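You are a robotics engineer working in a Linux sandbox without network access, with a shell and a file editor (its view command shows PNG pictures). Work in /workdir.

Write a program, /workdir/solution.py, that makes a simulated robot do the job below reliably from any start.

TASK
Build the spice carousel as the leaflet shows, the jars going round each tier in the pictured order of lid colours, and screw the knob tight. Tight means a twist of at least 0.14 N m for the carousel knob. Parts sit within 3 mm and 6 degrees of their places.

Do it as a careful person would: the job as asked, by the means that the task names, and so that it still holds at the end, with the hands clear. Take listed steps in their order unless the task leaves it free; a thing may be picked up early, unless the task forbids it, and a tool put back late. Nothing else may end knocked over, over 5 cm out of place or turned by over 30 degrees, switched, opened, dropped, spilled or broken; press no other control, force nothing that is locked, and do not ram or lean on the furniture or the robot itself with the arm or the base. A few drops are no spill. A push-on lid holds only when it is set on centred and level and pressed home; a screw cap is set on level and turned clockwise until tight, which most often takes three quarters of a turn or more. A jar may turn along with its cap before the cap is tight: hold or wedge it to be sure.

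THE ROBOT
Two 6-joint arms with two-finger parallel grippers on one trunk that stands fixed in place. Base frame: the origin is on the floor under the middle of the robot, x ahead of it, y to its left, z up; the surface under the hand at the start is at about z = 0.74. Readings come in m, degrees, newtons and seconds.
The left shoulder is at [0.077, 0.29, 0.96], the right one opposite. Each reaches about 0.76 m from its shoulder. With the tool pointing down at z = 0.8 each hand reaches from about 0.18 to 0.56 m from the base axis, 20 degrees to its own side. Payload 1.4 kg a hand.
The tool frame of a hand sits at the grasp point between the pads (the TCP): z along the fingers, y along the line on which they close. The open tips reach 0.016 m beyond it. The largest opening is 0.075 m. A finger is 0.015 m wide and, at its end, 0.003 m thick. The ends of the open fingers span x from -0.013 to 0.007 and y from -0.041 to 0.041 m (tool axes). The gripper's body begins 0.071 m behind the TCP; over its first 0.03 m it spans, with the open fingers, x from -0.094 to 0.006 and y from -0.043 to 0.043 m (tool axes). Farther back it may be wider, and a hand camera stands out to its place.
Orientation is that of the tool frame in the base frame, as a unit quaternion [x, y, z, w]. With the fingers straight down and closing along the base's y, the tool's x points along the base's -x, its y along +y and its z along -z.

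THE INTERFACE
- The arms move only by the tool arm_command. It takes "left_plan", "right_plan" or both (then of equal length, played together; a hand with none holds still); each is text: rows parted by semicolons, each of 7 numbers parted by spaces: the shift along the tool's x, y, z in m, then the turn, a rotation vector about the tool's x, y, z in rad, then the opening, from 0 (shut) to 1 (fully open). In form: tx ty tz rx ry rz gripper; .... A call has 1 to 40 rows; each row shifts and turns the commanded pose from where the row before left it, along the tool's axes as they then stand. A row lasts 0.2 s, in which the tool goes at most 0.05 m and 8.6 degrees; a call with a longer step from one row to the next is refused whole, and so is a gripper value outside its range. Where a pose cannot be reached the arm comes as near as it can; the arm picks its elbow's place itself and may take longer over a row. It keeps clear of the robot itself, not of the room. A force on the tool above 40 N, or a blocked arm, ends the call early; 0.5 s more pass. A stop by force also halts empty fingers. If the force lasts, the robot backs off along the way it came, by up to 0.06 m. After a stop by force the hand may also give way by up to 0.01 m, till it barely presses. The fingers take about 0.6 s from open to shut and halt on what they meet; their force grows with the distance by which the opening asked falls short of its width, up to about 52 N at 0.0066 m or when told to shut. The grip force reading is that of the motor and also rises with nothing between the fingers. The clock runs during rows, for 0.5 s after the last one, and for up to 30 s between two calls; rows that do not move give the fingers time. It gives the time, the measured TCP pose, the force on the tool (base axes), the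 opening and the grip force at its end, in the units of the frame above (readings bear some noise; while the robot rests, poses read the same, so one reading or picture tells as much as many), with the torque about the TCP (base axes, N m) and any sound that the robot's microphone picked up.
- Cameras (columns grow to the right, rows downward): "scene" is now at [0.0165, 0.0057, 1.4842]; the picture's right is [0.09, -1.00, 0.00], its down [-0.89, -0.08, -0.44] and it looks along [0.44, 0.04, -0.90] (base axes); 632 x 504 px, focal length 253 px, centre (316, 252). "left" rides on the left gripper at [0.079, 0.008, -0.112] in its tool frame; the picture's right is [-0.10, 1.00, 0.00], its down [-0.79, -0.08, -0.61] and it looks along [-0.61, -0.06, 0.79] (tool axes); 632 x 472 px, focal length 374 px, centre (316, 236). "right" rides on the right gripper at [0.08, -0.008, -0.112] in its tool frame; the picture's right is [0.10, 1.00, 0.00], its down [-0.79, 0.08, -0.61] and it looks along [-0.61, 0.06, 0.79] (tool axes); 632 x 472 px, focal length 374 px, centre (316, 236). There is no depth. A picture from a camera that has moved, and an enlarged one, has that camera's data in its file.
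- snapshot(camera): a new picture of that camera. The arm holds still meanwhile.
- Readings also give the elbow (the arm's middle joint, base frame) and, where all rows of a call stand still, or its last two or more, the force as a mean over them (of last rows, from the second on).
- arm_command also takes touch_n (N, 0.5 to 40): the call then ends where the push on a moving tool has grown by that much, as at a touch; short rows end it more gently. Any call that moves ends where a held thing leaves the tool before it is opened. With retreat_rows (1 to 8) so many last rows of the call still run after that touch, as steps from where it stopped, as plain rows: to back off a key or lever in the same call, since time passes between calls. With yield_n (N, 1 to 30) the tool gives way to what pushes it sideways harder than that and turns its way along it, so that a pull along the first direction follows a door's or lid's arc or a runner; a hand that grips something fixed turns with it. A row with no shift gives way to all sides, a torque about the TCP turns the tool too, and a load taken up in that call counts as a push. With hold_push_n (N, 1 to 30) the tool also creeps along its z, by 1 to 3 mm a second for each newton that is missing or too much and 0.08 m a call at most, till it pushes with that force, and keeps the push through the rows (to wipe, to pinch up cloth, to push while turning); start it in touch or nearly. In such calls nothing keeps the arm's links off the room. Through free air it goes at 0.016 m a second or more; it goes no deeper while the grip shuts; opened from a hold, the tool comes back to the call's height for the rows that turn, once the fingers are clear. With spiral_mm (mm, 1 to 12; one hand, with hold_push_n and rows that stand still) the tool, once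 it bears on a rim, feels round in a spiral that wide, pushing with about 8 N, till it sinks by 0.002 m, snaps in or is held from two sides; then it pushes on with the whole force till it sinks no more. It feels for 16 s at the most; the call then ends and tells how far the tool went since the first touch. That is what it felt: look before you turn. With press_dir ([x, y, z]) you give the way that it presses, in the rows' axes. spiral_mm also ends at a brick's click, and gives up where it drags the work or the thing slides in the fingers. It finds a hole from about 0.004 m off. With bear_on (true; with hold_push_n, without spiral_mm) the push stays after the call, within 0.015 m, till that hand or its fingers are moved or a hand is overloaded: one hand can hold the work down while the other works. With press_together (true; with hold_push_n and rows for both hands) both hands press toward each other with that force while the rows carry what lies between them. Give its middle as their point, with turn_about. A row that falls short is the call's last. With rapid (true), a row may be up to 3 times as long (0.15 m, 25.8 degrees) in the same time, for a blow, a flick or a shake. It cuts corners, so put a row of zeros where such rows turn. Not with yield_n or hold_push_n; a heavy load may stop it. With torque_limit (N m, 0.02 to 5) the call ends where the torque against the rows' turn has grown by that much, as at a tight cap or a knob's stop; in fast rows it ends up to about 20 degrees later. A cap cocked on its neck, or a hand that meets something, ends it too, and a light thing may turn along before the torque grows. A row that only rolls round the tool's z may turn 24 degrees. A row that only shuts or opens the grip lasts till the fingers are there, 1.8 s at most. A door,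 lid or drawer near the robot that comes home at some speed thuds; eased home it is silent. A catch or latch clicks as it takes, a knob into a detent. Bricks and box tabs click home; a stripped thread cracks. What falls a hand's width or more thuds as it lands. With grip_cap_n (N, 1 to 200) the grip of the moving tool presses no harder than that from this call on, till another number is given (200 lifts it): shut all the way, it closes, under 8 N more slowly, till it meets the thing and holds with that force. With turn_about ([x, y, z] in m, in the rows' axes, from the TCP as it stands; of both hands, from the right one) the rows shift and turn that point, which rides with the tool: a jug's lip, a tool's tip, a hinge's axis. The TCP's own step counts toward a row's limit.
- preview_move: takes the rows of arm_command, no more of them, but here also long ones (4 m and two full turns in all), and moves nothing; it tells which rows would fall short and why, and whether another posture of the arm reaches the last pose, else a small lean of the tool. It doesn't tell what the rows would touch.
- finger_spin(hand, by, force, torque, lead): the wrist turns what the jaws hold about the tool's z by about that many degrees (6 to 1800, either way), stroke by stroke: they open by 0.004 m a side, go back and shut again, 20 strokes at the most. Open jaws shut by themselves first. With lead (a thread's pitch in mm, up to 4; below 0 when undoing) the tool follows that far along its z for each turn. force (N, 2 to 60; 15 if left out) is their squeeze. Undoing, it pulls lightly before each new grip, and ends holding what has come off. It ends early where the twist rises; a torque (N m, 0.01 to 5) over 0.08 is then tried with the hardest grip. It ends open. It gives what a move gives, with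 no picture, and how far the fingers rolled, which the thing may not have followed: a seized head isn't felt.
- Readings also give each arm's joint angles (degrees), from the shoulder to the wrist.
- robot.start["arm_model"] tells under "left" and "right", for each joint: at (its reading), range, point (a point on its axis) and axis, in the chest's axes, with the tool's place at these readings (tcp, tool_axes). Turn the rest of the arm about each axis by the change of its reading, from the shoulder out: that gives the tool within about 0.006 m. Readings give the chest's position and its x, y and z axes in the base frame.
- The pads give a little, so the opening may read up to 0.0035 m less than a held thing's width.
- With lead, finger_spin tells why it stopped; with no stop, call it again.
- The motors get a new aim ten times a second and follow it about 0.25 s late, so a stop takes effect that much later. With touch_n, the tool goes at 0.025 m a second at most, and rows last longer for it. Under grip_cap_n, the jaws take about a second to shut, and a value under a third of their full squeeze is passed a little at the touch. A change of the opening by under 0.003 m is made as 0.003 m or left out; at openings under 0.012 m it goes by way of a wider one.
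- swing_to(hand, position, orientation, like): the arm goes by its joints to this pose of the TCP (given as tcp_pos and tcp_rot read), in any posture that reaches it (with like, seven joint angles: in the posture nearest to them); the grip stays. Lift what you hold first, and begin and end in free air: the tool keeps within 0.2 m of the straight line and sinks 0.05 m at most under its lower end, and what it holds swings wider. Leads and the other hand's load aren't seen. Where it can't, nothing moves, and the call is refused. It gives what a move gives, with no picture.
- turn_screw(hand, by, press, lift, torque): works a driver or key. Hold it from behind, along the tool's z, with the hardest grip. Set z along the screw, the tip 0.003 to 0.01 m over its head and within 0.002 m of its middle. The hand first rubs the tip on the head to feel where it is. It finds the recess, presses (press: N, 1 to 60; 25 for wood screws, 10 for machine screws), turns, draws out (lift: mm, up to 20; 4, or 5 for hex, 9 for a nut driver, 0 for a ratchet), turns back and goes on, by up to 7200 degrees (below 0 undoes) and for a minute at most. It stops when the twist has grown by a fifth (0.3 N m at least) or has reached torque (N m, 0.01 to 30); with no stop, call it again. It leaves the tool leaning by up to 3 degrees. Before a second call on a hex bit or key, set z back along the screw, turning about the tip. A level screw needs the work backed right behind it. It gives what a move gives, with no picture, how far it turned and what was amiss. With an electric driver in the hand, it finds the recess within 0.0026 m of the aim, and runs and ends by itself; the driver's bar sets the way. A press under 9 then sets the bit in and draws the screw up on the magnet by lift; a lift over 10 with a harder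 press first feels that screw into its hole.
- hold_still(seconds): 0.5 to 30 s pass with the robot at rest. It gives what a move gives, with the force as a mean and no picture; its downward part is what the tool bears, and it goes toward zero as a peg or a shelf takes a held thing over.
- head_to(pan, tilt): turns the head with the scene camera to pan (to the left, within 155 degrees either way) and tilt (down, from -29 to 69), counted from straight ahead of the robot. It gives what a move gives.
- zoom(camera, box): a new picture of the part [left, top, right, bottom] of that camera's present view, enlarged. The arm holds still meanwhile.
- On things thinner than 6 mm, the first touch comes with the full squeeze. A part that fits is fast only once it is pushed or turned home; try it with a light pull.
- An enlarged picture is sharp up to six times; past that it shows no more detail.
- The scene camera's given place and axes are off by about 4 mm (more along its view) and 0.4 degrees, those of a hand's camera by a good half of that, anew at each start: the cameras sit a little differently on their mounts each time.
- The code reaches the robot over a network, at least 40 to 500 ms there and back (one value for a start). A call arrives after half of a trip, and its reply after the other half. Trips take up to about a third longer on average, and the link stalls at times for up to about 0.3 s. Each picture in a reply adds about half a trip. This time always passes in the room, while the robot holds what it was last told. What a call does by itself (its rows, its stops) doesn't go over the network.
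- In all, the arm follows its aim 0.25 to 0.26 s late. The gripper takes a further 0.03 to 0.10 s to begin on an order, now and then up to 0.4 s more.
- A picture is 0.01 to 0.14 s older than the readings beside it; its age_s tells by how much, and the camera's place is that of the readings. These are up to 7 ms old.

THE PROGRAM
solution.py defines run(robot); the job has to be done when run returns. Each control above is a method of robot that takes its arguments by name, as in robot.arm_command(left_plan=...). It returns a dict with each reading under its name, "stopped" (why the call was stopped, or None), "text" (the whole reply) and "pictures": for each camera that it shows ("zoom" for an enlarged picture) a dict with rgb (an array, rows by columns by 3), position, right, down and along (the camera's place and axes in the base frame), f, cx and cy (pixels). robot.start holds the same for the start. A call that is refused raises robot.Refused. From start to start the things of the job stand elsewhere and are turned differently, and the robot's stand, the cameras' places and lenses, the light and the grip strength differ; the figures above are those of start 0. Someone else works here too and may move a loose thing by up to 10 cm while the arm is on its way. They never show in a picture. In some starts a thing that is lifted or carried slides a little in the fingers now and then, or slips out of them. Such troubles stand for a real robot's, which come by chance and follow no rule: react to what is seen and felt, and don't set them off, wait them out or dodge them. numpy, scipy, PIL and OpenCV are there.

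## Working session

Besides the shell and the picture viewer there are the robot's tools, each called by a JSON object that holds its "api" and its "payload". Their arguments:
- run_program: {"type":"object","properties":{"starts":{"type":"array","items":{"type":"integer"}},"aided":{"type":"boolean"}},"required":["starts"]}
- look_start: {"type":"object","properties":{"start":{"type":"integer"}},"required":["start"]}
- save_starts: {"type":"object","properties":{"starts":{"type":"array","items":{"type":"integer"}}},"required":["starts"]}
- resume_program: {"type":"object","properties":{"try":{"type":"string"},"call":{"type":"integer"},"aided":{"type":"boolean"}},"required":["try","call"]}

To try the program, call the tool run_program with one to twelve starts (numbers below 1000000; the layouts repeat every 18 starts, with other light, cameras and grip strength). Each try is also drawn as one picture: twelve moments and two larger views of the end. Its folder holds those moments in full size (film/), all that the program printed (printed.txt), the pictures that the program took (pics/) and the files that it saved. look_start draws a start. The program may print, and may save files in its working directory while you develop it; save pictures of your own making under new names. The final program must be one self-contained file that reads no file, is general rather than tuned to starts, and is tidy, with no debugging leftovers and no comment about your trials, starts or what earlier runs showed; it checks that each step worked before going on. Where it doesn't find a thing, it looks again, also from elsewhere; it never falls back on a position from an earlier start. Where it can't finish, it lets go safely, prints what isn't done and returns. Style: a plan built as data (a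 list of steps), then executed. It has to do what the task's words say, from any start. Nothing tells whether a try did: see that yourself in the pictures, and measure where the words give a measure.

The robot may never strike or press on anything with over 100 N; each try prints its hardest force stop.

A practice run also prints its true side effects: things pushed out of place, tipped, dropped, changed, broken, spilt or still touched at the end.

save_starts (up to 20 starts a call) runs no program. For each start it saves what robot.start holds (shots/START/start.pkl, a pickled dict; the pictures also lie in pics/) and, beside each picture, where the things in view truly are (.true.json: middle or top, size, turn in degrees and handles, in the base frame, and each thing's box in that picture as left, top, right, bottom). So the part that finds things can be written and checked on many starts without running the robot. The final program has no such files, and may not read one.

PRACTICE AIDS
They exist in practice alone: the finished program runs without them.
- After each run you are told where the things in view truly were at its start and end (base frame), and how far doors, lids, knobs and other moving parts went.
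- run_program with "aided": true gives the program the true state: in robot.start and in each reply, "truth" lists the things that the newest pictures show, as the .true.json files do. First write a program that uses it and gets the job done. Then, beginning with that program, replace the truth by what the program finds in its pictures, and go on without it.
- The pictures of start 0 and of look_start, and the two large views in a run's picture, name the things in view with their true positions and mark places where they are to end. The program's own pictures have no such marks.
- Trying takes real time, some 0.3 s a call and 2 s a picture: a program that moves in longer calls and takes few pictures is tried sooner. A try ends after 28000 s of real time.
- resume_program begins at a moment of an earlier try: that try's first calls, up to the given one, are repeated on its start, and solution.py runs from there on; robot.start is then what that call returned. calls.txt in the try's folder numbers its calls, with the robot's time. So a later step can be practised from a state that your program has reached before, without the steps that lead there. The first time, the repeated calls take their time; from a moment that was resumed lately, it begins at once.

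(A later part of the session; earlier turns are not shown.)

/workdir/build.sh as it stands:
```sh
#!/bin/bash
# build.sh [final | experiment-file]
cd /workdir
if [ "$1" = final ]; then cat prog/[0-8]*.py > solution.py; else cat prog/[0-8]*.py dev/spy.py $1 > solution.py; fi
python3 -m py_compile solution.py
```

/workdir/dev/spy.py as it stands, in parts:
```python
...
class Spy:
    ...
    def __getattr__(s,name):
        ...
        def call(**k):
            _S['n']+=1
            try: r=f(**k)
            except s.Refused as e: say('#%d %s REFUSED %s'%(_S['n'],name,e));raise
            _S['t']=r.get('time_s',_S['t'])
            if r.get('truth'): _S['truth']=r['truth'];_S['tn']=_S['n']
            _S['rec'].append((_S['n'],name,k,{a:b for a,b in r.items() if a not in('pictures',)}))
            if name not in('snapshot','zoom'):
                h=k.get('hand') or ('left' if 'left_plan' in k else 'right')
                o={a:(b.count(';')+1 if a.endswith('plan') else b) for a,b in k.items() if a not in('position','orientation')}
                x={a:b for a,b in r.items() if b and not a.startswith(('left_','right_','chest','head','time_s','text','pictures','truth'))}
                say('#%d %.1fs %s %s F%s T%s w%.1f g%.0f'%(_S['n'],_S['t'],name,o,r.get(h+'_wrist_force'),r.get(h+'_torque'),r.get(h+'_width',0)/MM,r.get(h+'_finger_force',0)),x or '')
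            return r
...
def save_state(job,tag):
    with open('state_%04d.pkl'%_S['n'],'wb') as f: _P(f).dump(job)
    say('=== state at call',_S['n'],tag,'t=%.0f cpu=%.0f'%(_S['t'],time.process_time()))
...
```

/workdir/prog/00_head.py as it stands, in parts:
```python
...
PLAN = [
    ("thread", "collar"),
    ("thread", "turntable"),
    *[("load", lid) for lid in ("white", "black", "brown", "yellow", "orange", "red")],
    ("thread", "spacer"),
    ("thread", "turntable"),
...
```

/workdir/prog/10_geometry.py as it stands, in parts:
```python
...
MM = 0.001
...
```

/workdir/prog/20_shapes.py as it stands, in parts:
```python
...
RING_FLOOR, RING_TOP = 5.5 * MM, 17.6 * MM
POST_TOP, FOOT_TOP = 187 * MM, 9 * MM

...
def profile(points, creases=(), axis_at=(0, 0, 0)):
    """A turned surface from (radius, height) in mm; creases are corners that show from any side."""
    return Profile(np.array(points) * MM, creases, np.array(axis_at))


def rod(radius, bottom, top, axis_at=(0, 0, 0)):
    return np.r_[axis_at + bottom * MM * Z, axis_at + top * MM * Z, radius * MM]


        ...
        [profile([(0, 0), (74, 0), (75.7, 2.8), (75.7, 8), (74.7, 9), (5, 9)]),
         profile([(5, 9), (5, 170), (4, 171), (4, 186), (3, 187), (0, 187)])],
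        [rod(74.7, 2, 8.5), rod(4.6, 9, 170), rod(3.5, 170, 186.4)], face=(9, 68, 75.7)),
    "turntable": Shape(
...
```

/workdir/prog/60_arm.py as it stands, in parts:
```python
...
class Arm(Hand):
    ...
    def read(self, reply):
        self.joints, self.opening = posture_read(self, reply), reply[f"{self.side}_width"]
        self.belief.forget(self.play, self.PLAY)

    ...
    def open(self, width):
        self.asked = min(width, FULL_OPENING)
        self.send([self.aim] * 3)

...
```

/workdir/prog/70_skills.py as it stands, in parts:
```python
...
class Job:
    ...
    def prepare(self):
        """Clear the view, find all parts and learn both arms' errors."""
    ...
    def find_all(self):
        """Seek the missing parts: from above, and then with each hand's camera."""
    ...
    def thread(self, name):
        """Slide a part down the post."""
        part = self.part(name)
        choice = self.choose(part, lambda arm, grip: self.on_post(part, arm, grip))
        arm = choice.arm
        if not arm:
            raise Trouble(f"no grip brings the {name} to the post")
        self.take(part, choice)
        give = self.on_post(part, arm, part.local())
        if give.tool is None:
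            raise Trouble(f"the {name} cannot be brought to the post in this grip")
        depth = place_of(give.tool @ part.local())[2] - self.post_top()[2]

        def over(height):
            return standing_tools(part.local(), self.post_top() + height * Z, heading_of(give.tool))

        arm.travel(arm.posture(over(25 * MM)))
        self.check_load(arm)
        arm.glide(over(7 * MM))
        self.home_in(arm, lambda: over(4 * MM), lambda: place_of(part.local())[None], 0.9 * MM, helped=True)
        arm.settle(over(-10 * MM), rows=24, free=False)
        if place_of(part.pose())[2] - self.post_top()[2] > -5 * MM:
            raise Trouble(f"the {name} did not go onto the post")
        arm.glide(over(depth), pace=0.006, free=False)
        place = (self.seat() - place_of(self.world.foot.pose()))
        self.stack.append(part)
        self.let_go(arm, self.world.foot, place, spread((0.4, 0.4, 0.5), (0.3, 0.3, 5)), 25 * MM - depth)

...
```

```bash
cd /workdir; cut -c1-260 runs/011_start7/dev.txt | head -120
```

```text
#1 4.5s arm_command {'left_plan': 19} F[-0.7, -0.6, -1.6] T[-0.04, -0.01, 0.01] w74.9 g0 {"left joints allow a turn about the tool's z of": [130.0, -130.0]}
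      follow left q [ 72.05 -10.52  10.47  -7.79  -0.11   0.13] err [ 0.05 -0.52  0.47  0.21 -0.11  0.13] mm [-0.75 -3.01 -0.17] band [0.38 0.94 1.   0.8  0.75 0.71]
#2 5.4s swing_to {'hand': 'left'} F[-0.2, -2.1, -2.6] T[0.02, 0.04, -0.01] w74.9 g0 
#3 9.9s arm_command {'right_plan': 19} F[-0.6, 2.2, -1.5] T[-0.01, 0.05, -0.08] w74.9 g0 {"right joints allow a turn about the tool's z of": [130.0, -130.0]}
      follow right q [-71.99 -10.98  10.08  -7.74   0.06  -0.58] err [ 0.01 -0.98  0.08  0.26  0.06 -0.58] mm [-0.21  2.76  2.91] band [0.4  1.1  1.   0.8  0.75 0.75]
#4 10.8s swing_to {'hand': 'right'} F[0.3, 0.8, -0.7] T[0.0, 0.0, -0.03] w74.9 g0 
#5 12.0s head_to {'pan': 0, 'tilt': 60} F[-0.6, 1.1, -0.5] T[0.09, -0.01, -0.01] w74.9 g0 
#22 view scene:  | missing []
      belief-truth foot [ 4.42 -5.33  0.54] tilt 0.1/0 [0.48, 0.03, 0.834] -90.0
#23 27.5s arm_command {'left_plan': 19} F[1.1, 0.5, 0.8] T[-0.04, 0.04, -0.03] w74.9 g0 {"left joints allow a turn about the tool's z of": [120.0, -120.0]}
      follow left q [ -0.09   2.97  -0.26 -17.47  -0.71  -0.4 ] err [-0.09  0.14  0.2  -0.1  -0.71 -0.4 ] mm [-0.1  -2.21 -1.57] band [0.36 0.9  1.06 0.77 0.75 0.71]
#24 view left: turntable 0.99 foot 0.98 red 0.97 yellow 0.96 white 0.92 pink 1.00 teal 1.00 collar 0.95 brown 0.99 collar 1.00 | missing []
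      belief-truth foot [ 4.17 -4.42  0.54] tilt 0.1/0 [0.48, 0.03, 0.834] -90.0
#25 34.9s arm_command {'left_plan': 27} F[0.1, -0.6, 0.5] T[-0.01, -0.01, -0.02] w74.9 g0 {"left joints allow a turn about the tool's z of": [20.0, -230.0]}
      follow left q [-49.67   1.34   4.7   -6.03   0.9  -94.92] err [ 0.11  0.26  0.13 -0.03  0.    0.15] mm [ 0.25  0.56 -1.75] band [0.39 0.9  1.02 0.78 0.75 0.76]
#26 view left: black 0.90 grey 0.96 knob 0.80 green 0.98 | missing []
      belief-truth foot [ 3.07 -3.2   0.53] tilt 0.1/0 [0.48, 0.03, 0.834] -90.0
#27 44.4s arm_command {'left_plan': 40} F[-0.2, 1.0, -0.8] T[-0.02, -0.01, -0.04] w74.9 g0 {"left joints allow a turn about the tool's z of": [130.0, -130.0]}
      follow left q [71.78 -9.65 10.   -7.96  0.05  0.11] err [-0.22  0.35 -0.    0.04  0.05  0.11] mm [ 0.8   0.08 -1.14] band [0.45 1.01 1.02 0.78 0.75 0.72]
#28 49.0s arm_command {'right_plan': 19} F[-0.4, -0.9, -0.4] T[0.02, 0.02, 0.04] w74.9 g0 {"right joints allow a turn about the tool's z of": [120.0, -120.0]}
      follow right q [  0.12   2.89  -0.04 -17.43   0.63   0.77] err [ 0.12  0.06  0.42 -0.06  0.63  0.77] mm [-1.13  1.85 -2.22] band [0.37 1.08 1.13 0.78 0.75 0.75]
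#29 view right: turntable 0.96 foot 0.94 orange 0.98 grey 0.87 blue 0.95 brown 0.93 | missing []
      belief-truth foot [ 3.85 -2.17  0.53] tilt 0.1/0 [0.48, 0.03, 0.834] -90.0
#30 55.7s arm_command {'right_plan': 25} F[-0.5, 0.3, -0.2] T[0.0, 0.0, 0.02] w74.9 g0 {"right joints allow a turn about the tool's z of": [220.0, -20.0]}
      follow right q [49.99  1.33  4.38 -5.96  0.99 89.47] err [ 0.02 -0.11  0.39  0.04  0.34 -0.08] mm [-1.94 -0.66 -1.48] band [0.36 1.08 1.01 0.77 0.75 0.77]
#31 view right: foot 1.00 black 1.00 purple 0.98 knob 0.69 collar 1.00 spacer 0.87 | missing []
      belief-truth foot [ 3.76 -2.76  0.54] tilt 0.1/0 [0.48, 0.03, 0.834] -90.0
=== state at call 31 ('thread', 'collar') t=56 cpu=10
   choice collar left cost 0.62 tilt 25 head 30 -30 lift 90 106
#32 66.0s arm_command {'right_plan': 38} F[0.2, 0.8, 0.4] T[0.01, 0.04, -0.02] w74.9 g0 {"right joints allow a turn about the tool's z of": [130.0, -130.0]}
      follow right q [-72.   -10.3    9.93  -7.84  -0.29   0.08] err [ 0.   -0.3  -0.07  0.16 -0.29  0.08] mm [-1.12  0.54  1.27] band [0.36 0.99 1.03 0.77 0.75 0.8 ]
#33 71.3s arm_command {'left_plan': 23} F[-0.9, 0.5, 1.3] T[0.01, -0.01, -0.01] w44.2 g0 {"left joints allow a turn about the tool's z of": [180.0, -60.0]}
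      follow left q [-28.    22.38  18.64 -53.58  21.31  50.59] err [-0.06  0.02 -0.11  0.22 -0.06  0.12] mm [-0.42 -0.44  0.24] band [0.44 1.   1.06 0.85 0.77 0.69]
#34 view left: foot 0.98 turntable 0.94 yellow 0.91 white 0.92 red 1.00 collar 0.99 pink 1.00 spacer 1.00 teal 0.96 | missing []
      belief-truth foot [ 2.57 -1.88  0.55] tilt 0.1/0 [0.48, 0.03, 0.834] -90.0 collar [ 2.92 -1.75  0.01] tilt 0.0/0 [0.404, 0.152, 0.746] -171.0
#35 75.4s arm_command {'left_plan': 11} F[-1.0, 0.3, 0.3] T[-0.04, -0.03, 0.01] w44.2 g0 {"left joints allow a turn about the tool's z of": [180.0, -60.0]}
      follow left q [-28.04  32.83  25.66 -71.41  21.38  50.74] err [ 0.04 -0.12  0.2   0.15 -0.07  0.2 ] mm [-1.42  0.74 -0.13] band [0.44 1.04 0.99 0.89 0.77 0.69]
#36 79.5s arm_command {'left_plan': 17, 'rapid': True} F[0.9, -0.3, -0.4] T[-0.03, 0.01, -0.04] w44.2 g0 {"left joints allow a turn about the tool's z of": [180.0, -60.0]}
      settle left err [-0.1   0.3  -0.09  0.09 -0.08 -0.07] mm [-1.06 -0.39 -1.62] droop [-0.05  0.15 -0.05  0.05 -0.04 -0.03]
#37 view left: foot 1.00 turntable 0.86 purple 0.89 collar 1.00 white 0.91 red 0.91 pink 1.00 | missing []
      belief-truth foot [2.04 0.52 0.55] tilt 0.1/0 [0.48, 0.03, 0.834] -90.0 collar [ 1.93  0.4  -0.01] tilt 0.0/0 [0.404, 0.152, 0.746] -171.0
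#38 84.6s arm_command {'left_plan': 17, 'rapid': True} F[-0.1, -0.3, -0.2] T[-0.01, 0.03, -0.03] w44.2 g0 {"left joints allow a turn about the tool's z of": [180.0, -60.0]}
      settle left err [ 0.12 -0.05  0.22 -0.12 -0.09 -0.1 ] mm [-0.67  1.   -0.47] droop [ 0.06  0.12  0.07 -0.   -0.1  -0.11]
#39 view left: foot 0.98 turntable 0.88 purple 0.89 collar 1.00 white 0.96 pink 0.99 | missing []
      belief-truth foot [3.56 0.47 0.56] tilt 0.1/0 [0.48, 0.03, 0.834] -90.0 collar [ 2.96  0.02 -0.01] tilt 0.0/0 [0.404, 0.152, 0.746] -171.0
#40 88.2s arm_command {'left_plan': 5, 'grip_cap_n': 30} F[0.2, 0.6, 0.5] T[0.01, 0.02, -0.02] w26.9 g26 {"left joints allow a turn about the tool's z of": [180.0, -60.0]}
#41 91.3s arm_command {'left_plan': 12} F[1.0, -1.3, -1.3] T[0.0, 0.01, 0.01] w26.9 g26 {"left joints allow a turn about the tool's z of": [180.0, -60.0]}
      follow left q [-27.92  22.12  19.41 -53.8   21.33  50.3 ] err [ 0.1   0.33  0.3   0.22 -0.08 -0.05] mm [-2.87  1.99 -3.4 ] band [0.44 1.14 1.08 0.83 0.77 0.69]
#42 view left: foot 0.96 turntable 0.94 purple 1.00 collar 1.00 yellow 0.92 white 0.87 red 0.99 pink 1.00 spacer 1.00 teal 1.00 | missing []
      belief-truth foot [ 2.44 -0.14  0.6 ] tilt 0.1/0 [0.48, 0.03, 0.834] -90.0 collar [ 1.78 -1.2   0.19] tilt 0.7/1 [0.4, 0.155, 0.832] -172.0
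#43 96.7s arm_command {'left_plan': 17} F[-2.7, 1.7, -2.7] T[-0.01, -0.04, 0.01] w26.9 g26 {"left joints allow a turn about the tool's z of": [120.0, -120.0]}
      follow left q [-33.23  40.17 -37.6  -27.08   2.29  -2.19] err [-0.02 -0.4   0.49 -0.45  0.58  0.05] mm [0.93 1.17 1.24] band [0.43 1.26 1.23 0.83 0.77 0.7 ]
#44 view left: foot 0.96 turntable 0.96 collar 0.99 grey 0.88 brown 0.96 orange 0.92 blue 0.96 | missing []
      belief-truth foot [2.44 1.35 0.6 ] tilt 0.1/0 [0.48, 0.03, 0.834] -90.0 collar [2.51 1.82 1.08] tilt 0.7/1 [0.481, 0.033, 0.96] 129.0
#45 99.6s arm_command {'left_plan': 6} F[-3.2, 1.6, -2.0] T[-0.01, 0.02, -0.03] w26.9 g26 {"left joints allow a turn about the tool's z of": [120.0, -120.0]}
      follow left q [-33.61  40.06 -32.43 -30.79   1.89  -2.1 ] err [-0.18 -0.14  0.76  0.27  0.18  0.01] mm [-3.79  1.25 -3.1 ] band [0.43 1.26 1.23 0.83 0.77 0.7 ]
#46 103.7s arm_command {'left_plan': 17, 'rapid': True} F[-0.8, 0.9, -1.6] T[0.0, 0.0, 0.05] w26.9 g26 {"left joints allow a turn about the tool's z of": [120.0, -120.0]}
      settle left err [-0.04 -0.04  0.41  0.08 -0.01 -0.05] mm [-1.73  0.72 -1.97] droop [ 0.04  0.1   0.28  0.04 -0.1  -0.14]
#47 view left: foot 0.95 turntable 0.95 collar 1.00 grey 0.91 brown 0.96 orange 0.92 blue 0.96 | missing []
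      belief-truth foot [3.91 1.17 0.6 ] tilt 0.1/0 [0.48, 0.03, 0.834] -90.0 collar [3.29 2.83 1.04] tilt 0.1/0 [0.478, 0.03, 0.935] 128.0
#48 view scene: foot 0.99 black 1.00 grey 0.93 white 0.94 brown 0.96 collar 0.94 collar 0.92 | missing []
      belief-truth foot [3.58 0.84 0.61] tilt 0.1/0 [0.48, 0.03, 0.834] -90.0 collar [ 3.18  1.48 -0.2 ] tilt 0.8/0 [0.479, 0.03, 0.935] 128.0
#49 109.4s arm_command {'left_plan': 17, 'rapid': True} F[0.7, 0.5, 0.2] T[0.0, 0.03, 0.01] w26.9 g26 {"left joints allow a turn about the tool's z of": [120.0, -120.0]}
      settle left err [-0.03  0.12 -0.06  0.26  0.04 -0.07] mm [-0.82  0.42 -0.94] droop [ 0.04  0.17  0.27  0.17 -0.1  -0.15]
#50 view left: foot 0.96 turntable 0.96 collar 1.00 grey 0.88 brown 0.96 orange 0.92 blue 0.96 | missing []
      belief-truth foot [ 5.16 -1.11  0.61] tilt 0.1/0 [0.48, 0.03, 0.834] -90.0 collar [ 4.75 -0.3  -0.01] tilt 0.4/1 [0.479, 0.03, 0.937] 128.0
#51 view scene: foot 0.99 grey 0.92 white 0.93 blue 0.95 brown 0.98 collar 0.99 collar 0.91 | missing []
      belief-truth foot [ 4.97 -1.2   0.61] tilt 0.1/0 [0.48, 0.03, 0.834] -90.0 collar [ 5.01 -0.78 -0.52] tilt 0.1/1 [0.479, 0.03, 0.937] 128.0
#52 115.1s arm_command {'left_plan': 17, 'rapid': True} F[-3.1, 1.8, -1.8] T[0.0, 0.01, -0.01] w26.9 g26 {"left joints allow a turn about the tool's z of": [120.0, -120.0]}
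      settle left err [-0.   -0.18  0.32  0.08 -0.01 -0.05] mm [-1.2   0.77 -0.23] droop [ 0.04  0.1   0.44  0.21 -0.11 -0.15]
#53 view left: foot 0.96 turntable 0.95 collar 1.00 grey 0.92 brown 0.96 orange 0.94 blue 0.97 | missing []
      belief-truth foot [ 7.93 -3.55  0.61] tilt 0.1/0 [0.48, 0.03, 0.834] -90.0 collar [ 8.15 -2.78 -0.29] tilt 0.4/2 [0.478, 0.03, 0.938] 129.0
#54 view scene: foot 0.99 grey 0.92 white 0.94 blue 0.89 brown 0.97 collar 0.99 collar 0.89 | missing []
      belief-truth foot [ 7.78 -3.55  0.62] tilt 0.1/0 [0.48, 0.03, 0.834] -90.0 collar [ 7.51 -3.2  -0.83] tilt 0.1/2 [0.479, 0.03, 0.938] 129.0
#55 120.7s arm_command {'left_plan': 17, 'rapid': True} F[4.9, -2.3, 1.8] T[0.04, 0.09, -0.01] w26.9 g26 {"left joints allow a turn about the tool's z of": [120.0, -120.0]}
      settle left err [-0.03  0.2  -0.35  0.29  0.01 -0.04] mm [-0.11 -0.18 -0.11] droop [ 0.01  0.21  0.27  0.35 -0.13 -0.16]
#56 view left: foot 0.95 turntable 0.95 collar 1.00 grey 0.88 brown 0.96 orange 0.95 blue 0.97 | missing []
      belief-truth foot [10.92 -4.99  0.62] tilt 0.1/0 [0.48, 0.03, 0.834] -90.0 collar [10.29 -4.87 -0.93] tilt 0.4/2 [0.48, 0.03, 0.939] 129.0
#57 view scene: foot 0.98 grey 0.94 white 0.94 blue 0.92 brown 0.97 collar 1.00 collar 0.89 | missing []
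      belief-truth foot [10.82 -4.89  0.62] tilt 0.1/0 [0.48, 0.03, 0.834] -90.0 collar [10.49 -5.08 -0.33] tilt 0.1/2 [0.48, 0.03, 0.938] 129.0
#58 127.9s arm_command {'left_plan': 25, 'rapid': True} F[3.1, -2.3, -0.8] T[0.06, 0.03, 0.03] w26.9 g26 {"left joints allow a turn about the tool's z of": [120.0, -120.0]}
      settle left err [-0.06  0.57  0.24 -0.13  0.05  0.07] mm [-0.75  0.02 -5.93] droop [ 0.01  0.21  0.27  0.35 -0.13 -0.16]
#59 131.8s arm_command {'left_plan': 16} F[0.2, 1.7, -0.8] T[0.03, 0.02, -0.03] w26.9 g26 {"left joints allow a turn about the tool's z of": [120.0, -120.0]}
      follow left q [-33.38  42.76 -19.02 -46.1    2.09  -0.98] err [-0.04 -0.5   0.29 -0.03  0.24  0.09] mm [-0.27  0.53  2.73] band [0.43 1.26 1.23 0.83 0.77 0.7 ]
#60 133.2s arm_command {'left_plan': 3} F[1.0, -1.0, 0.0] T[0.04, 0.03, 0.04] w35.8 g0 {"left joints allow a turn about the tool's z of": [120.0, -120.0]}
#61 136.9s arm_command {'left_plan': 15} F[-5.4, 3.5, -4.0] T[-0.06, -0.03, 0.03] w35.8 g0 {"left joints allow a turn about the tool's z of": [120.0, -120.0]}
      follow left q [-33.34  43.3  -45.03 -21.83   2.11  -1.09] err [ 0.01 -0.6   0.11 -0.7   0.04 -0.13] mm [ 2.13 -1.08  5.14] band [0.43 1.44 1.26 1.04 0.77 0.7 ]
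#62 view left: foot 0.91 turntable 0.96 grey 0.93 brown 0.96 orange 0.96 blue 0.97 | missing []
      belief-truth foot [11.04 -3.92  0.62] tilt 0.1/0 [0.48, 0.03, 0.834] -90.0 collar [11.12 -3.95 -7.88] tilt 0.1/0 [0.48, 0.03, 0.764] 131.0
#63 view scene: foot 0.96 black 1.00 purple 1.00 grey 0.94 white 0.91 blue 0.92 brown 0.95 knob 0.89 collar 0.48 collar 0.94 | missing []
      belief-truth foot [10.52 -4.12  0.62] tilt 0.1/0 [0.48, 0.03, 0.834] -90.0 collar [10.6  -4.15 -7.88] tilt 0.1/0 [0.48, 0.03, 0.764] 131.0
Traceback (most recent call last):
  File "solution.py", line 1426, in run
    try: (globals().get('experiment') or _real_run)(spy)
         ~~~~~~~~~~~~~~~~~~~~~~~~~~~~~~~~~~~~~~~~~~^^^^^
  File "solution.py", line 1436, in experiment
    getattr(job, action)(name)
    ~~~~~~~~~~~~~~~~~~~~^^^^^^
  File "solution.py", line 1387, in g
    r=f(self,*a,**k)
  File "solution.py", line 1301, in thread
    self.let_go(arm, self.world.foot, place, spread((0.4, 0.4, 0.5), (0.3, 0.3, 5)), 25 * MM - depth)
    ~~~~~~~~~~~^^^^^^^^^^^^^^^^^^^^^^^^^^^^^^^^^^^^^^^^^^^^^^^^^^^^^^^^^^^^^^^^^^^^^^^^^^^^^^^^^^^^^^
  File "solution.py", line 1267, in let_go
    raise Trouble(f"the {part.name} part is not seen in its place")
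<run_path>.Trouble: the collar part is not seen in its place
```

View /workdir/runs/011_start7/film.png

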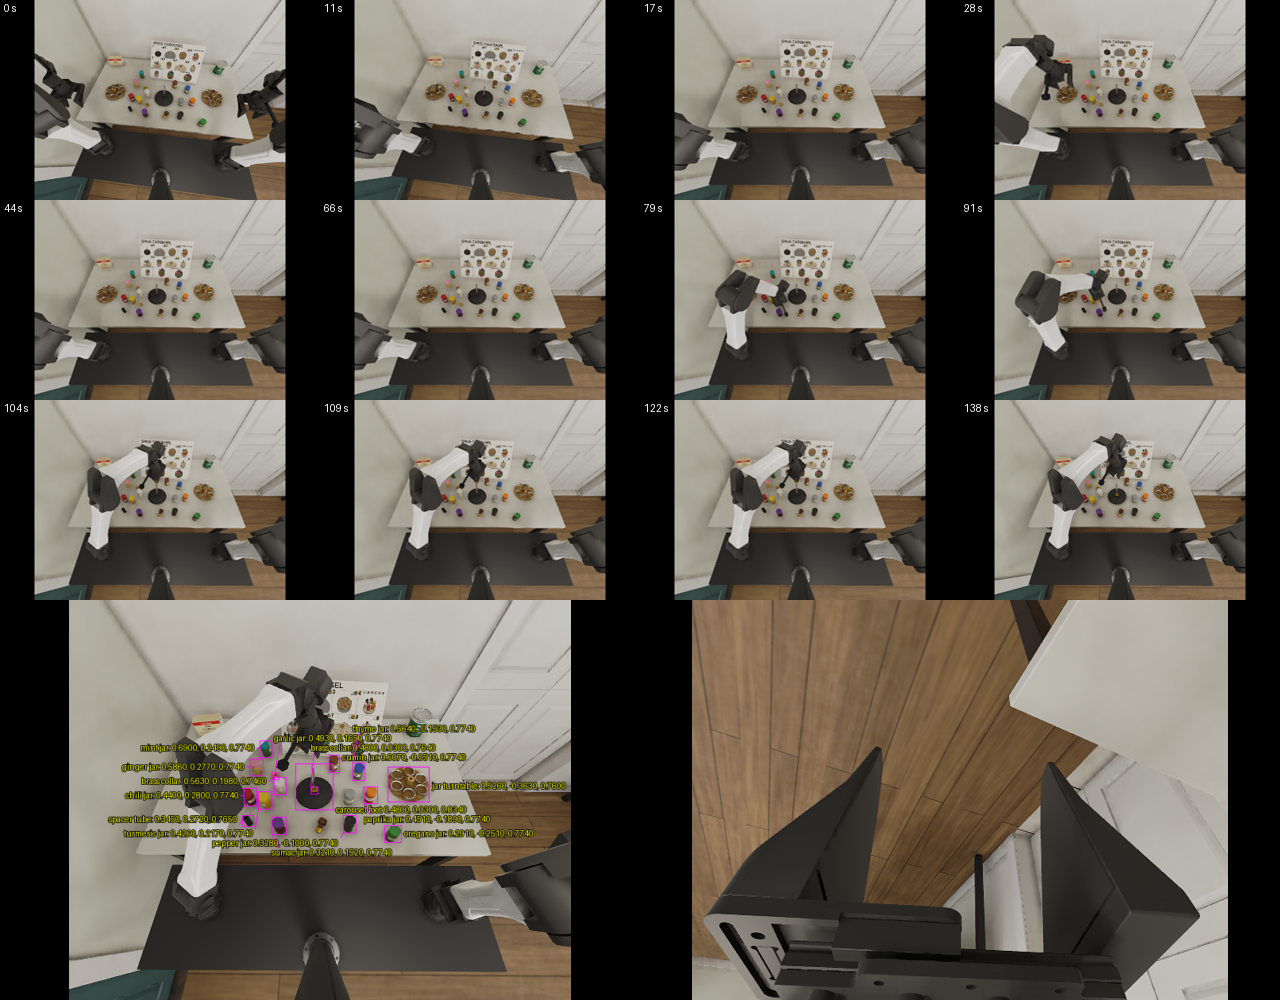

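```bash
cd /workdir; ls runs/011_start7/pics | tail -8; python3 - <<'EOF'
import cv2,numpy as np,glob
a=cv2.imread('runs/011_start7/ov_0063.jpg');b=cv2.imread('runs/011_start7/ov_0056.jpg');c=cv2.imread('runs/011_start7/ov_0057.jpg');d=cv2.imread('runs/011_start7/ov_0062.jpg')
h=700
cv2.imwrite('/tmp/m.jpg',np.vstack([np.hstack([a[:h,:940],b[:h,:940]]),np.hstack([c[:h,:940],d[:h,:940]])]))
EOF
```

```text
072_left.json
072_left.png
073_zoom.json
073_zoom.png
080_left.json
080_left.png
081_zoom.json
081_zoom.png
```

View /tmp/m.jpg

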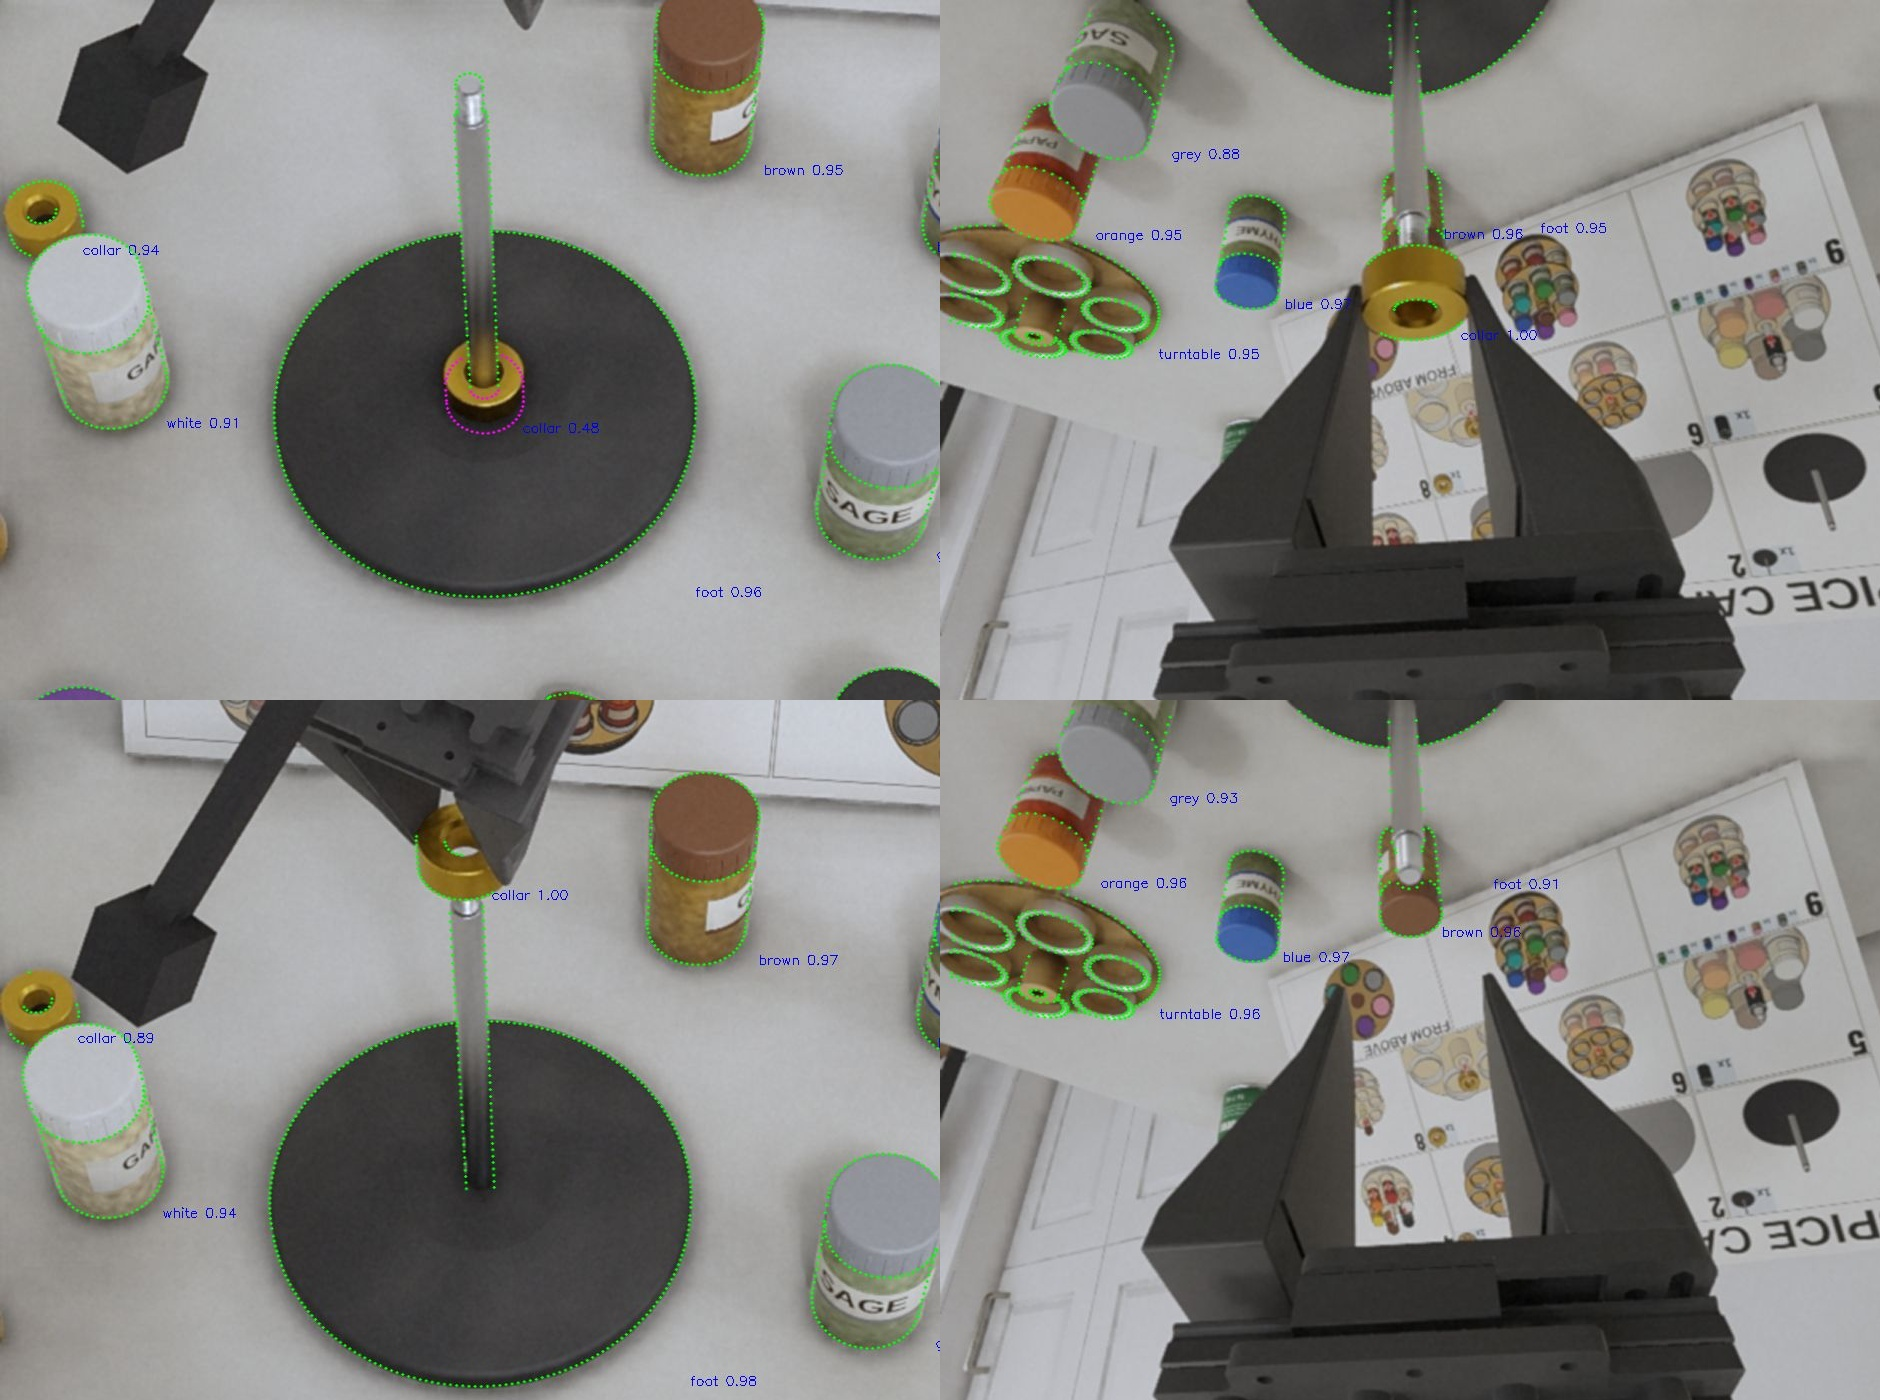

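```bash
cd /workdir; python3 - <<'EOF'
import re
p='prog/20_shapes.py';s=open(p).read()
s=s.replace("POST_TOP, FOOT_TOP = 187 * MM, 9 * MM","POST_TOP, FOOT_TOP = 187 * MM, 18 * MM")
s=s.replace("profile([(5, 9), (5, 170)","profile([(5, 18), (5, 170)")
s=s.replace("[rod(74.7, 2, 8.5), rod(4.6, 9, 170)","[rod(74.7, 2, 8.5), rod(14, 8.5, 17), rod(4.6, 17, 170)")
open(p,'w').write(s)
p='prog/70_skills.py';s=open(p).read()
s=s.replace("0.9 * MM, helped","1.2 * MM, helped")
open(p,'w').write(s)
p='dev/spy.py';s=open(p).read()
s=s.replace("'pictures','truth'))}\n                say","'pictures','truth','left joints','right joints'))}\n                say")
open(p,'w').write(s)
EOF
cat > dev/x1.py <<'EOF'
def experiment(robot):
    job = Job(robot)
    job.prepare()
    for action, name in PLAN[:11]:
        job.find_all()
        getattr(job, action)(name)
    save_state(job,'end')
EOF
./build.sh dev/x1.py
```

```text
(no output)
```

{"api": "run_program", "payload": {"starts": [7,0], "aided": true}}

```text
start 7: the program ran to its end; ended at 123 s after 55 calls; force stops 0; side effects: none; picture: runs/012_start7/film.png
truly, at the start (base frame, m): carousel foot middle [0.48, 0.03, 0.834], turned -90.0 degrees; jar turntable middle [0.499, 0.446, 0.76], turned 92.0 degrees; brass collar middle [0.563, 0.198, 0.746], turned 49.0 degrees; jar turntable middle [0.526, -0.363, 0.76], turned 79.0 degrees; brass collar middle [0.404, 0.152, 0.746], turned -171.0 degrees; spacer tube middle [0.345, 0.272, 0.765], turned -142.0 degrees; chili jar middle [0.44, 0.28, 0.774], turned -4.0 degrees; paprika jar middle [0.451, -0.189, 0.774], turned -111.0 degrees; turmeric jar middle [0.426, 0.217, 0.774], turned -169.0 degrees; cumin jar middle [0.607, -0.051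, 0.774], turned 1.0 degrees; pepper jar middle [0.328, -0.1, 0.774], turned 32.0 degrees; garlic jar middle [0.493, 0.165, 0.774], turned -7.0 degrees; oregano jar middle [0.291, -0.251, 0.774], turned -61.0 degrees; mint jar middle [0.69, 0.249, 0.774], turned 59.0 degrees; thyme jar middle [0.564, -0.153, 0.774], turned -157.0 degrees; sumac jar middle [0.321, 0.152, 0.774], turned 81.0 degrees
truly, at the end (base frame, m): carousel foot middle [0.48, 0.03, 0.834], turned -90.0 degrees; brass collar middle [0.563, 0.198, 0.746], turned 49.0 degrees; jar turntable middle [0.526, -0.363, 0.76], turned 79.0 degrees; brass collar middle [0.48, 0.03, 0.764], turned 129.0 degrees; spacer tube middle [0.345, 0.272, 0.765], turned -142.0 degrees; chili jar middle [0.44, 0.28, 0.774], turned -4.0 degrees; paprika jar middle [0.451, -0.189, 0.774], turned -111.0 degrees; turmeric jar middle [0.426, 0.217, 0.774], turned -169.0 degrees; cumin jar middle [0.607, -0.051, 0.774], turned 1.0 degrees; pepper jar middle [0.328, -0.1, 0.774], turned 32.0 degrees; garlic jar middle [0.493, 0.165, 0.774], turned -7.0 degrees; oregano jar middle [0.291, -0.251, 0.774], turned -61.0 degrees; mint jar middle [0.69, 0.249, 0.774], turned 59.0 degrees; thyme jar middle [0.564, -0.153, 0.774], turned -157.0 degrees; sumac jar middle [0.321, 0.152, 0.774], turned 81.0 degrees; ginger jar middle [0.586, 0.277, 0.774], turned 105.0 degrees
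_run)(spy)
         ~~~~~~~~~~~~~~~~~~~~~~~~~~~~~~~~~~~~~~~~~~^^^^^
  File "solution.py", line 1436, in experiment
    getattr(job, action)(name)
    ~~~~~~~~~~~~~~~~~~~~^^^^^^
  File "solution.py", line 1387, in g
    r=f(self,*a,**k)
  File "solution.py", line 1281, in thread
    raise Trouble(f"no grip brings the {name} to the post")
<run_path>.Trouble: no grip brings the turntable to the post

calls 55 t 121.3 cpu 18

start 0: the program ran to its end; ended at 140 s after 66 calls; force stops 0; side effects: none; picture: runs/012_start0/film.png
truly, at the start (base frame, m): carousel foot middle [0.38, -0.02, 0.834], turned -90.0 degrees; jar turntable middle [0.374, 0.418, 0.76], turned 56.0 degrees; brass collar middle [0.242, 0.02, 0.746], turned 66.0 degrees; jar turntable middle [0.371, -0.383, 0.76], turned -89.0 degrees; brass collar middle [0.329, -0.216, 0.746], turned -115.0 degrees; spacer tube middle [0.307, -0.131, 0.765], turned 77.0 degrees; chili jar middle [0.462, 0.107, 0.774], turned -83.0 degrees; paprika jar middle [0.402, -0.195, 0.774], turned -13.0 degrees; turmeric jar middle [0.203, 0.199, 0.774], turned -167.0 degrees; cumin jar middle [0.252, -0.238, 0.774], turned 90.0 degrees; pepper jar middle [0.549, -0.243, 0.774], turned 37.0 degrees; garlic jar middle [0.387, 0.234, 0.774], turned -83.0 degrees; oregano jar middle [0.5, -0.166, 0.774], turned 14.0 degrees; mint jar middle [0.528, 0.042, 0.774], turned -103.0 degrees; thyme jar middle [0.542, -0.022, 0.774], turned -164.0 degrees; sumac jar middle [0.308, 0.185, 0.774], turned 95.0 degrees
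truly, at the end (base frame, m): carousel foot middle [0.38, -0.02, 0.834], turned -90.0 degrees; jar turntable middle [0.374, 0.418, 0.76], turned 56.0 degrees; brass collar middle [0.38, -0.02, 0.764], turned 3.0 degrees; jar turntable middle [0.371, -0.383, 0.76], turned -89.0 degrees; brass collar middle [0.329, -0.216, 0.746], turned -115.0 degrees; spacer tube middle [0.307, -0.131, 0.765], turned 77.0 degrees; chili jar middle [0.462, 0.107, 0.774], turned -83.0 degrees; paprika jar middle [0.402, -0.195, 0.774], turned -13.0 degrees; turmeric jar middle [0.203, 0.199, 0.774], turned -167.0 degrees; cumin jar middle [0.252, -0.238, 0.774], turned 90.0 degrees; pepper jar middle [0.549, -0.243, 0.774], turned 37.0 degrees; garlic jar middle [0.387, 0.234, 0.774], turned -83.0 degrees; oregano jar middle [0.5, -0.166, 0.774], turned 14.0 degrees; mint jar middle [0.528, 0.042, 0.774], turned -103.0 degrees; thyme jar middle [0.542, -0.022, 0.774], turned -164.0 degrees; sumac jar middle [0.308, 0.185, 0.774], turned 95.0 degrees
bda: PAD[None], 2 * MM)
    ~~~~~~~~~~~~^^^^^^^^^^^^^^^^^^^^^^^^^^^^^^^^^^^^^^^^
  File "solution.py", line 1165, in home_in
    miss = carry(arm.pose(), point()) - carry(target(), point())
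                                              ~~~~~~^^
  File "solution.py", line 1231, in target
    raise Trouble(f"the {part.name} part has been moved")
<run_path>.Trouble: the turntable part has been moved

calls 66 t 139.7 cpu 21
```

```bash
cd /workdir; grep -v "^      follow" runs/012_start0/dev.txt | cut -c1-230 | sed -n '/thread/,$p' | head -90
```

```text
=== state at call 31 ('thread', 'collar') t=58 cpu=10
   choice collar right cost 0.41 tilt 20 head 100 40 lift 90 103
#32 63.5s arm_command {'right_plan': 12} F[-0.1, 0.4, 0.6] T[-0.02, -0.01, 0.02] w44.0 g0 
#33 view right: foot 1.00 turntable 0.76 grey 0.93 collar 0.94 purple 0.80 knob 0.89 pink 0.74 yellow 0.98 white 0.87 | missing []
      belief-truth foot [ 2.76 -6.46 -0.73] tilt 0.0/0 [0.38, -0.02, 0.834] -90.0 collar [ 2.82 -6.68 -0.01] tilt 0.0/0 [0.242, 0.02, 0.746] 66.0
#34 67.3s arm_command {'right_plan': 11} F[0.8, 0.1, -0.6] T[-0.02, 0.0, -0.03] w44.0 g0 
#35 71.3s arm_command {'right_plan': 17, 'rapid': True} F[-0.2, -0.5, -0.4] T[0.03, 0.0, -0.05] w44.0 g0 
      settle right err [-0.11  0.22  0.26  0.01 -0.06 -0.01] mm [-0.71 -2.81 -2.23] droop [-0.05  0.11  0.13  0.01 -0.03 -0.01]
#36 view right: foot 1.00 grey 0.95 collar 0.99 knob 0.72 pink 0.85 white 0.94 | missing []
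      belief-truth foot [ 4.03 -9.79 -0.69] tilt 0.0/0 [0.38, -0.02, 0.834] -90.0 collar [  4.01 -10.55  -0.03] tilt 0.0/0 [0.242, 0.02, 0.746] 66.0
#37 76.3s arm_command {'right_plan': 17, 'rapid': True} F[0.3, -0.1, -1.5] T[-0.04, 0.04, 0.03] w44.0 g0 
      settle right err [ 0.06  0.38 -0.03  0.13  0.02 -0.07] mm [-1.25 -1.16 -2.18] droop [-0.04  0.3   0.11  0.05 -0.03 -0.  ]
#38 view right: foot 1.00 grey 0.97 collar 1.00 knob 0.75 pink 0.78 white 1.00 | missing []
      belief-truth foot [ 4.44 -8.58 -0.7 ] tilt 0.0/0 [0.38, -0.02, 0.834] -90.0 collar [ 4.61 -9.34 -0.04] tilt 0.0/0 [0.242, 0.02, 0.746] 66.0
#39 79.6s arm_command {'right_plan': 5, 'grip_cap_n': 30} F[0.6, 1.5, -0.4] T[-0.03, -0.01, -0.01] w25.9 g31 
#40 82.7s arm_command {'right_plan': 12} F[1.4, 1.5, -1.2] T[0.01, -0.01, 0.01] w25.9 g31 
#41 view right: foot 1.00 turntable 0.83 collar 0.91 grey 0.92 purple 0.95 knob 0.84 pink 0.87 yellow 1.00 white 0.88 | missing []
      belief-truth foot [ 3.23 -7.8  -0.69] tilt 0.0/0 [0.38, -0.02, 0.834] -90.0 collar [ 4.02 -8.69  0.18] tilt 0.6/1 [0.237, 0.017, 0.833] 62.0
#42 87.7s arm_command {'right_plan': 17} F[-0.6, -1.2, -2.0] T[0.02, -0.02, -0.01] w25.9 g31 
#43 view right: foot 0.93 turntable 0.98 collar 0.98 blue 0.96 red 0.95 teal 0.96 purple 0.96 pink 0.97 knob 0.96 white 0.89 | missing []
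      belief-truth foot [ 2.74 -6.26 -0.68] tilt 0.0/0 [0.38, -0.02, 0.834] -90.0 collar [ 2.27 -5.13  0.13] tilt 0.2/0 [0.38, -0.021, 0.959] 3.0
#44 90.6s arm_command {'right_plan': 6} F[1.0, 0.9, 0.7] T[0.02, 0.01, -0.02] w25.9 g30 
#45 94.6s arm_command {'right_plan': 17, 'rapid': True} F[0.1, 0.3, -0.5] T[0.02, 0.0, -0.01] w25.9 g30 
      settle right err [-0.09  0.01  0.06  0.16  0.06  0.02] mm [-0.4  -1.   -0.45] droop [-0.09  0.3   0.14  0.14 -0.    0.01]
#46 view right: foot 0.98 turntable 0.96 collar 0.96 grey 0.95 blue 0.96 red 0.98 teal 0.96 purple 0.97 pink 0.96 knob 0.95 white 0.85 | missing []
      belief-truth foot [ 1.64 -7.8  -0.65] tilt 0.0/0 [0.38, -0.02, 0.834] -90.0 collar [ 0.78 -7.64 -0.11] tilt 0.4/0 [0.38, -0.021, 0.937] 3.0
#47 view scene: foot 0.99 grey 1.00 orange 1.00 red 0.97 teal 0.97 collar 0.96 knob 0.89 spacer 0.98 | missing []
      belief-truth foot [ 1.47 -7.97 -0.62] tilt 0.0/0 [0.38, -0.02, 0.834] -90.0 collar [ 0.32 -8.01  0.11] tilt 0.7/0 [0.38, -0.021, 0.937] 3.0
#48 100.2s arm_command {'right_plan': 17, 'rapid': True} F[0.5, 0.8, 0.2] T[0.01, 0.02, 0.03] w25.9 g30 
      settle right err [ 0.04  0.25  0.23 -0.01  0.02  0.  ] mm [-1.   -0.49 -2.9 ] droop [-0.04  0.42  0.26  0.15 -0.02  0.01]
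#49 view right: foot 0.98 turntable 0.97 collar 0.98 grey 0.92 blue 0.96 red 0.97 teal 0.95 purple 0.98 pink 0.97 knob 0.95 white 0.83 | missing []
      belief-truth foot [ 2.1  -9.77 -0.6 ] tilt 0.0/0 [0.38, -0.02, 0.834] -90.0 collar [ 1.06 -9.5   0.98] tilt 0.5/0 [0.38, -0.021, 0.933] 3.0
#50 view scene: foot 0.97 grey 0.98 orange 0.99 red 0.98 teal 0.97 collar 0.96 knob 0.90 spacer 1.00 | missing []
      belief-truth foot [ 2.05 -9.85 -0.58] tilt 0.0/0 [0.38, -0.02, 0.834] -90.0 collar [ 0.95 -9.57  0.97] tilt 0.6/0 [0.38, -0.021, 0.933] 3.0
#51 105.7s arm_command {'right_plan': 17, 'rapid': True} F[-0.4, -0.6, -0.2] T[-0.01, -0.02, 0.03] w25.9 g31 
      settle right err [-0.03 -0.05 -0.02  0.02 -0.    0.06] mm [ 0.19 -0.19  0.48] droop [-0.05  0.4   0.25  0.17 -0.03  0.04]
#52 view right: foot 0.95 turntable 0.97 collar 0.98 blue 0.96 red 0.98 teal 0.96 purple 0.99 pink 0.98 knob 0.96 white 0.90 | missing []
      belief-truth foot [ 2.6  -8.56 -0.57] tilt 0.0/0 [0.38, -0.02, 0.834] -90.0 collar [ 1.59 -8.32  0.65] tilt 0.1/1 [0.381, -0.02, 0.937] 3.0
#53 view scene: foot 0.99 grey 1.00 orange 0.95 red 0.97 teal 0.97 collar 0.97 knob 0.92 spacer 0.99 | missing []
      belief-truth foot [ 2.57 -8.61 -0.55] tilt 0.0/0 [0.38, -0.02, 0.834] -90.0 collar [ 1.44 -8.45  0.74] tilt 0.1/1 [0.381, -0.02, 0.937] 3.0
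#54 112.8s arm_command {'right_plan': 25, 'rapid': True} F[-0.6, -0.7, -1.3] T[0.0, -0.01, -0.01] w25.9 g30 
      settle right err [-0.05 -0.14  0.16 -0.04 -0.03  0.12] mm [-0.04 -0.76  0.2 ] droop [-0.05  0.4   0.25  0.17 -0.03  0.04]
#55 116.4s arm_command {'right_plan': 15} F[-2.6, -2.2, -1.7] T[0.05, -0.04, 0.0] w25.9 g30 
#56 117.9s arm_command {'right_plan': 3} F[-0.4, -0.6, -0.1] T[-0.02, 0.01, -0.01] w35.9 g0 
#57 121.1s arm_command {'right_plan': 13} F[2.1, 2.1, 0.3] T[-0.02, 0.06, -0.02] w35.9 g0 
#58 view right: foot 0.92 turntable 0.97 blue 0.94 red 0.96 teal 0.99 purple 0.99 pink 0.97 knob 0.97 white 0.88 | missing []
      belief-truth foot [ 3.97 -6.19 -0.54] tilt 0.0/0 [0.38, -0.02, 0.834] -90.0 collar [ 3.97 -6.17 -0.04] tilt 0.0/0 [0.38, -0.02, 0.764] 3.0
#59 view scene: foot 0.96 grey 0.99 orange 0.93 red 0.97 teal 0.98 knob 0.89 collar 0.90 spacer 0.99 | missing []
      belief-truth foot [ 4.03 -6.53 -0.53] tilt 0.0/0 [0.38, -0.02, 0.834] -90.0 collar [ 3.81 -6.36 -0.19] tilt 0.0/0 [0.38, -0.02, 0.764] 3.0
=== state at call 59 ('thread', 'turntable') t=121 cpu=19
   choice turntable right cost 0.27 tilt 20 head -20 40 lift 90 120
#60 126.9s arm_command {'right_plan': 18} F[1.0, 0.2, -1.3] T[-0.02, 0.03, 0.0] w44.0 g0 
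#61 view right: turntable 0.79 black 0.99 | missing []
      belief-truth foot [ 4.16 -5.77 -0.52] tilt 0.0/0 [0.38, -0.02, 0.834] -90.0 turntable [ 6.65 -6.21 -4.18] tilt 0.2/0 [0.371, -0.383, 0.76] -89.0
#62 130.8s arm_command {'right_plan': 12} F[-1.0, 0.3, -0.6] T[0.0, -0.01, -0.04] w44.0 g0 
#63 134.8s arm_command {'right_plan': 17, 'rapid': True} F[0.0, 0.6, -0.3] T[0.01, -0.01, 0.03] w44.0 g0 
      settle right err [-0.03 -0.08 -0.39 -0.17  0.02  0.08] mm [ 3.78 -1.18  1.97] droop [-0.07  0.36  0.05  0.09 -0.02  0.08]
#64 view right: turntable 0.49 black 0.89 | missing []
      belief-truth foot [ 6.23 -2.07 -0.5 ] tilt 0.0/0 [0.38, -0.02, 0.834] -90.0 turntable [11.04 -2.56 -4.19] tilt 0.2/0 [0.371, -0.383, 0.76] -89.0
#65 139.7s arm_command {'right_plan': 17, 'rapid': True} F[-0.3, 0.4, 0.6] T[0.0, -0.01, 0.0] w44.0 g0 
      settle right err [-0.07 -0.06  0.04  0.02 -0.14  0.02] mm [-0.45 -0.71  0.11] droop [-0.06  0.33  0.06  0.08 -0.06  0.06]
#66 view right: turntable 0.53 black 0.91 | missing []
      belief-truth foot [ 8.08  1.76 -0.48] tilt 0.0/0 [0.38, -0.02, 0.834] -90.0 turntable [14.78  1.24 -4.19] tilt 0.2/0 [0.371, -0.383, 0.76] -89.0
Traceback (most recent call last):
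  File "solution.py", line 1426, in run
    try: (globals().get('experiment') or _real_run)(spy)
         ~~~~~~~~~~~~~~~~~~~~~~~~~~~~~~~~~~~~~~~~~~^^^^^
  File "solution.py", line 1436, in experiment
    getattr(job, action)(name)
    ~~~~~~~~~~~~~~~~~~~~^^^^^^
  File "solution.py", line 1387, in g
    r=f(self,*a,**k)
  File "solution.py", line 1282, in thread
    self.take(part, choice)
    ~~~~~~~~~^^^^^^^^^^^^^^
  File "solution.py", line 1240, in take
    self.home_in(arm, target, lambda: PAD[None], 2 * MM)
    ~~~~~~~~~~~~^^^^^^^^^^^^^^^^^^^^^^^^^^^^^^^^^^^^^^^^
  File "solution.py", line 1165, in home_in
    miss = carry(arm.pose(), point()) - carry(target(), point())
                                              ~~~~~~^^
  File "solution.py", line 1231, in target
    raise Trouble(f"the {part.name} part has been moved")
<run_path>.Trouble: the turntable part has been moved
```

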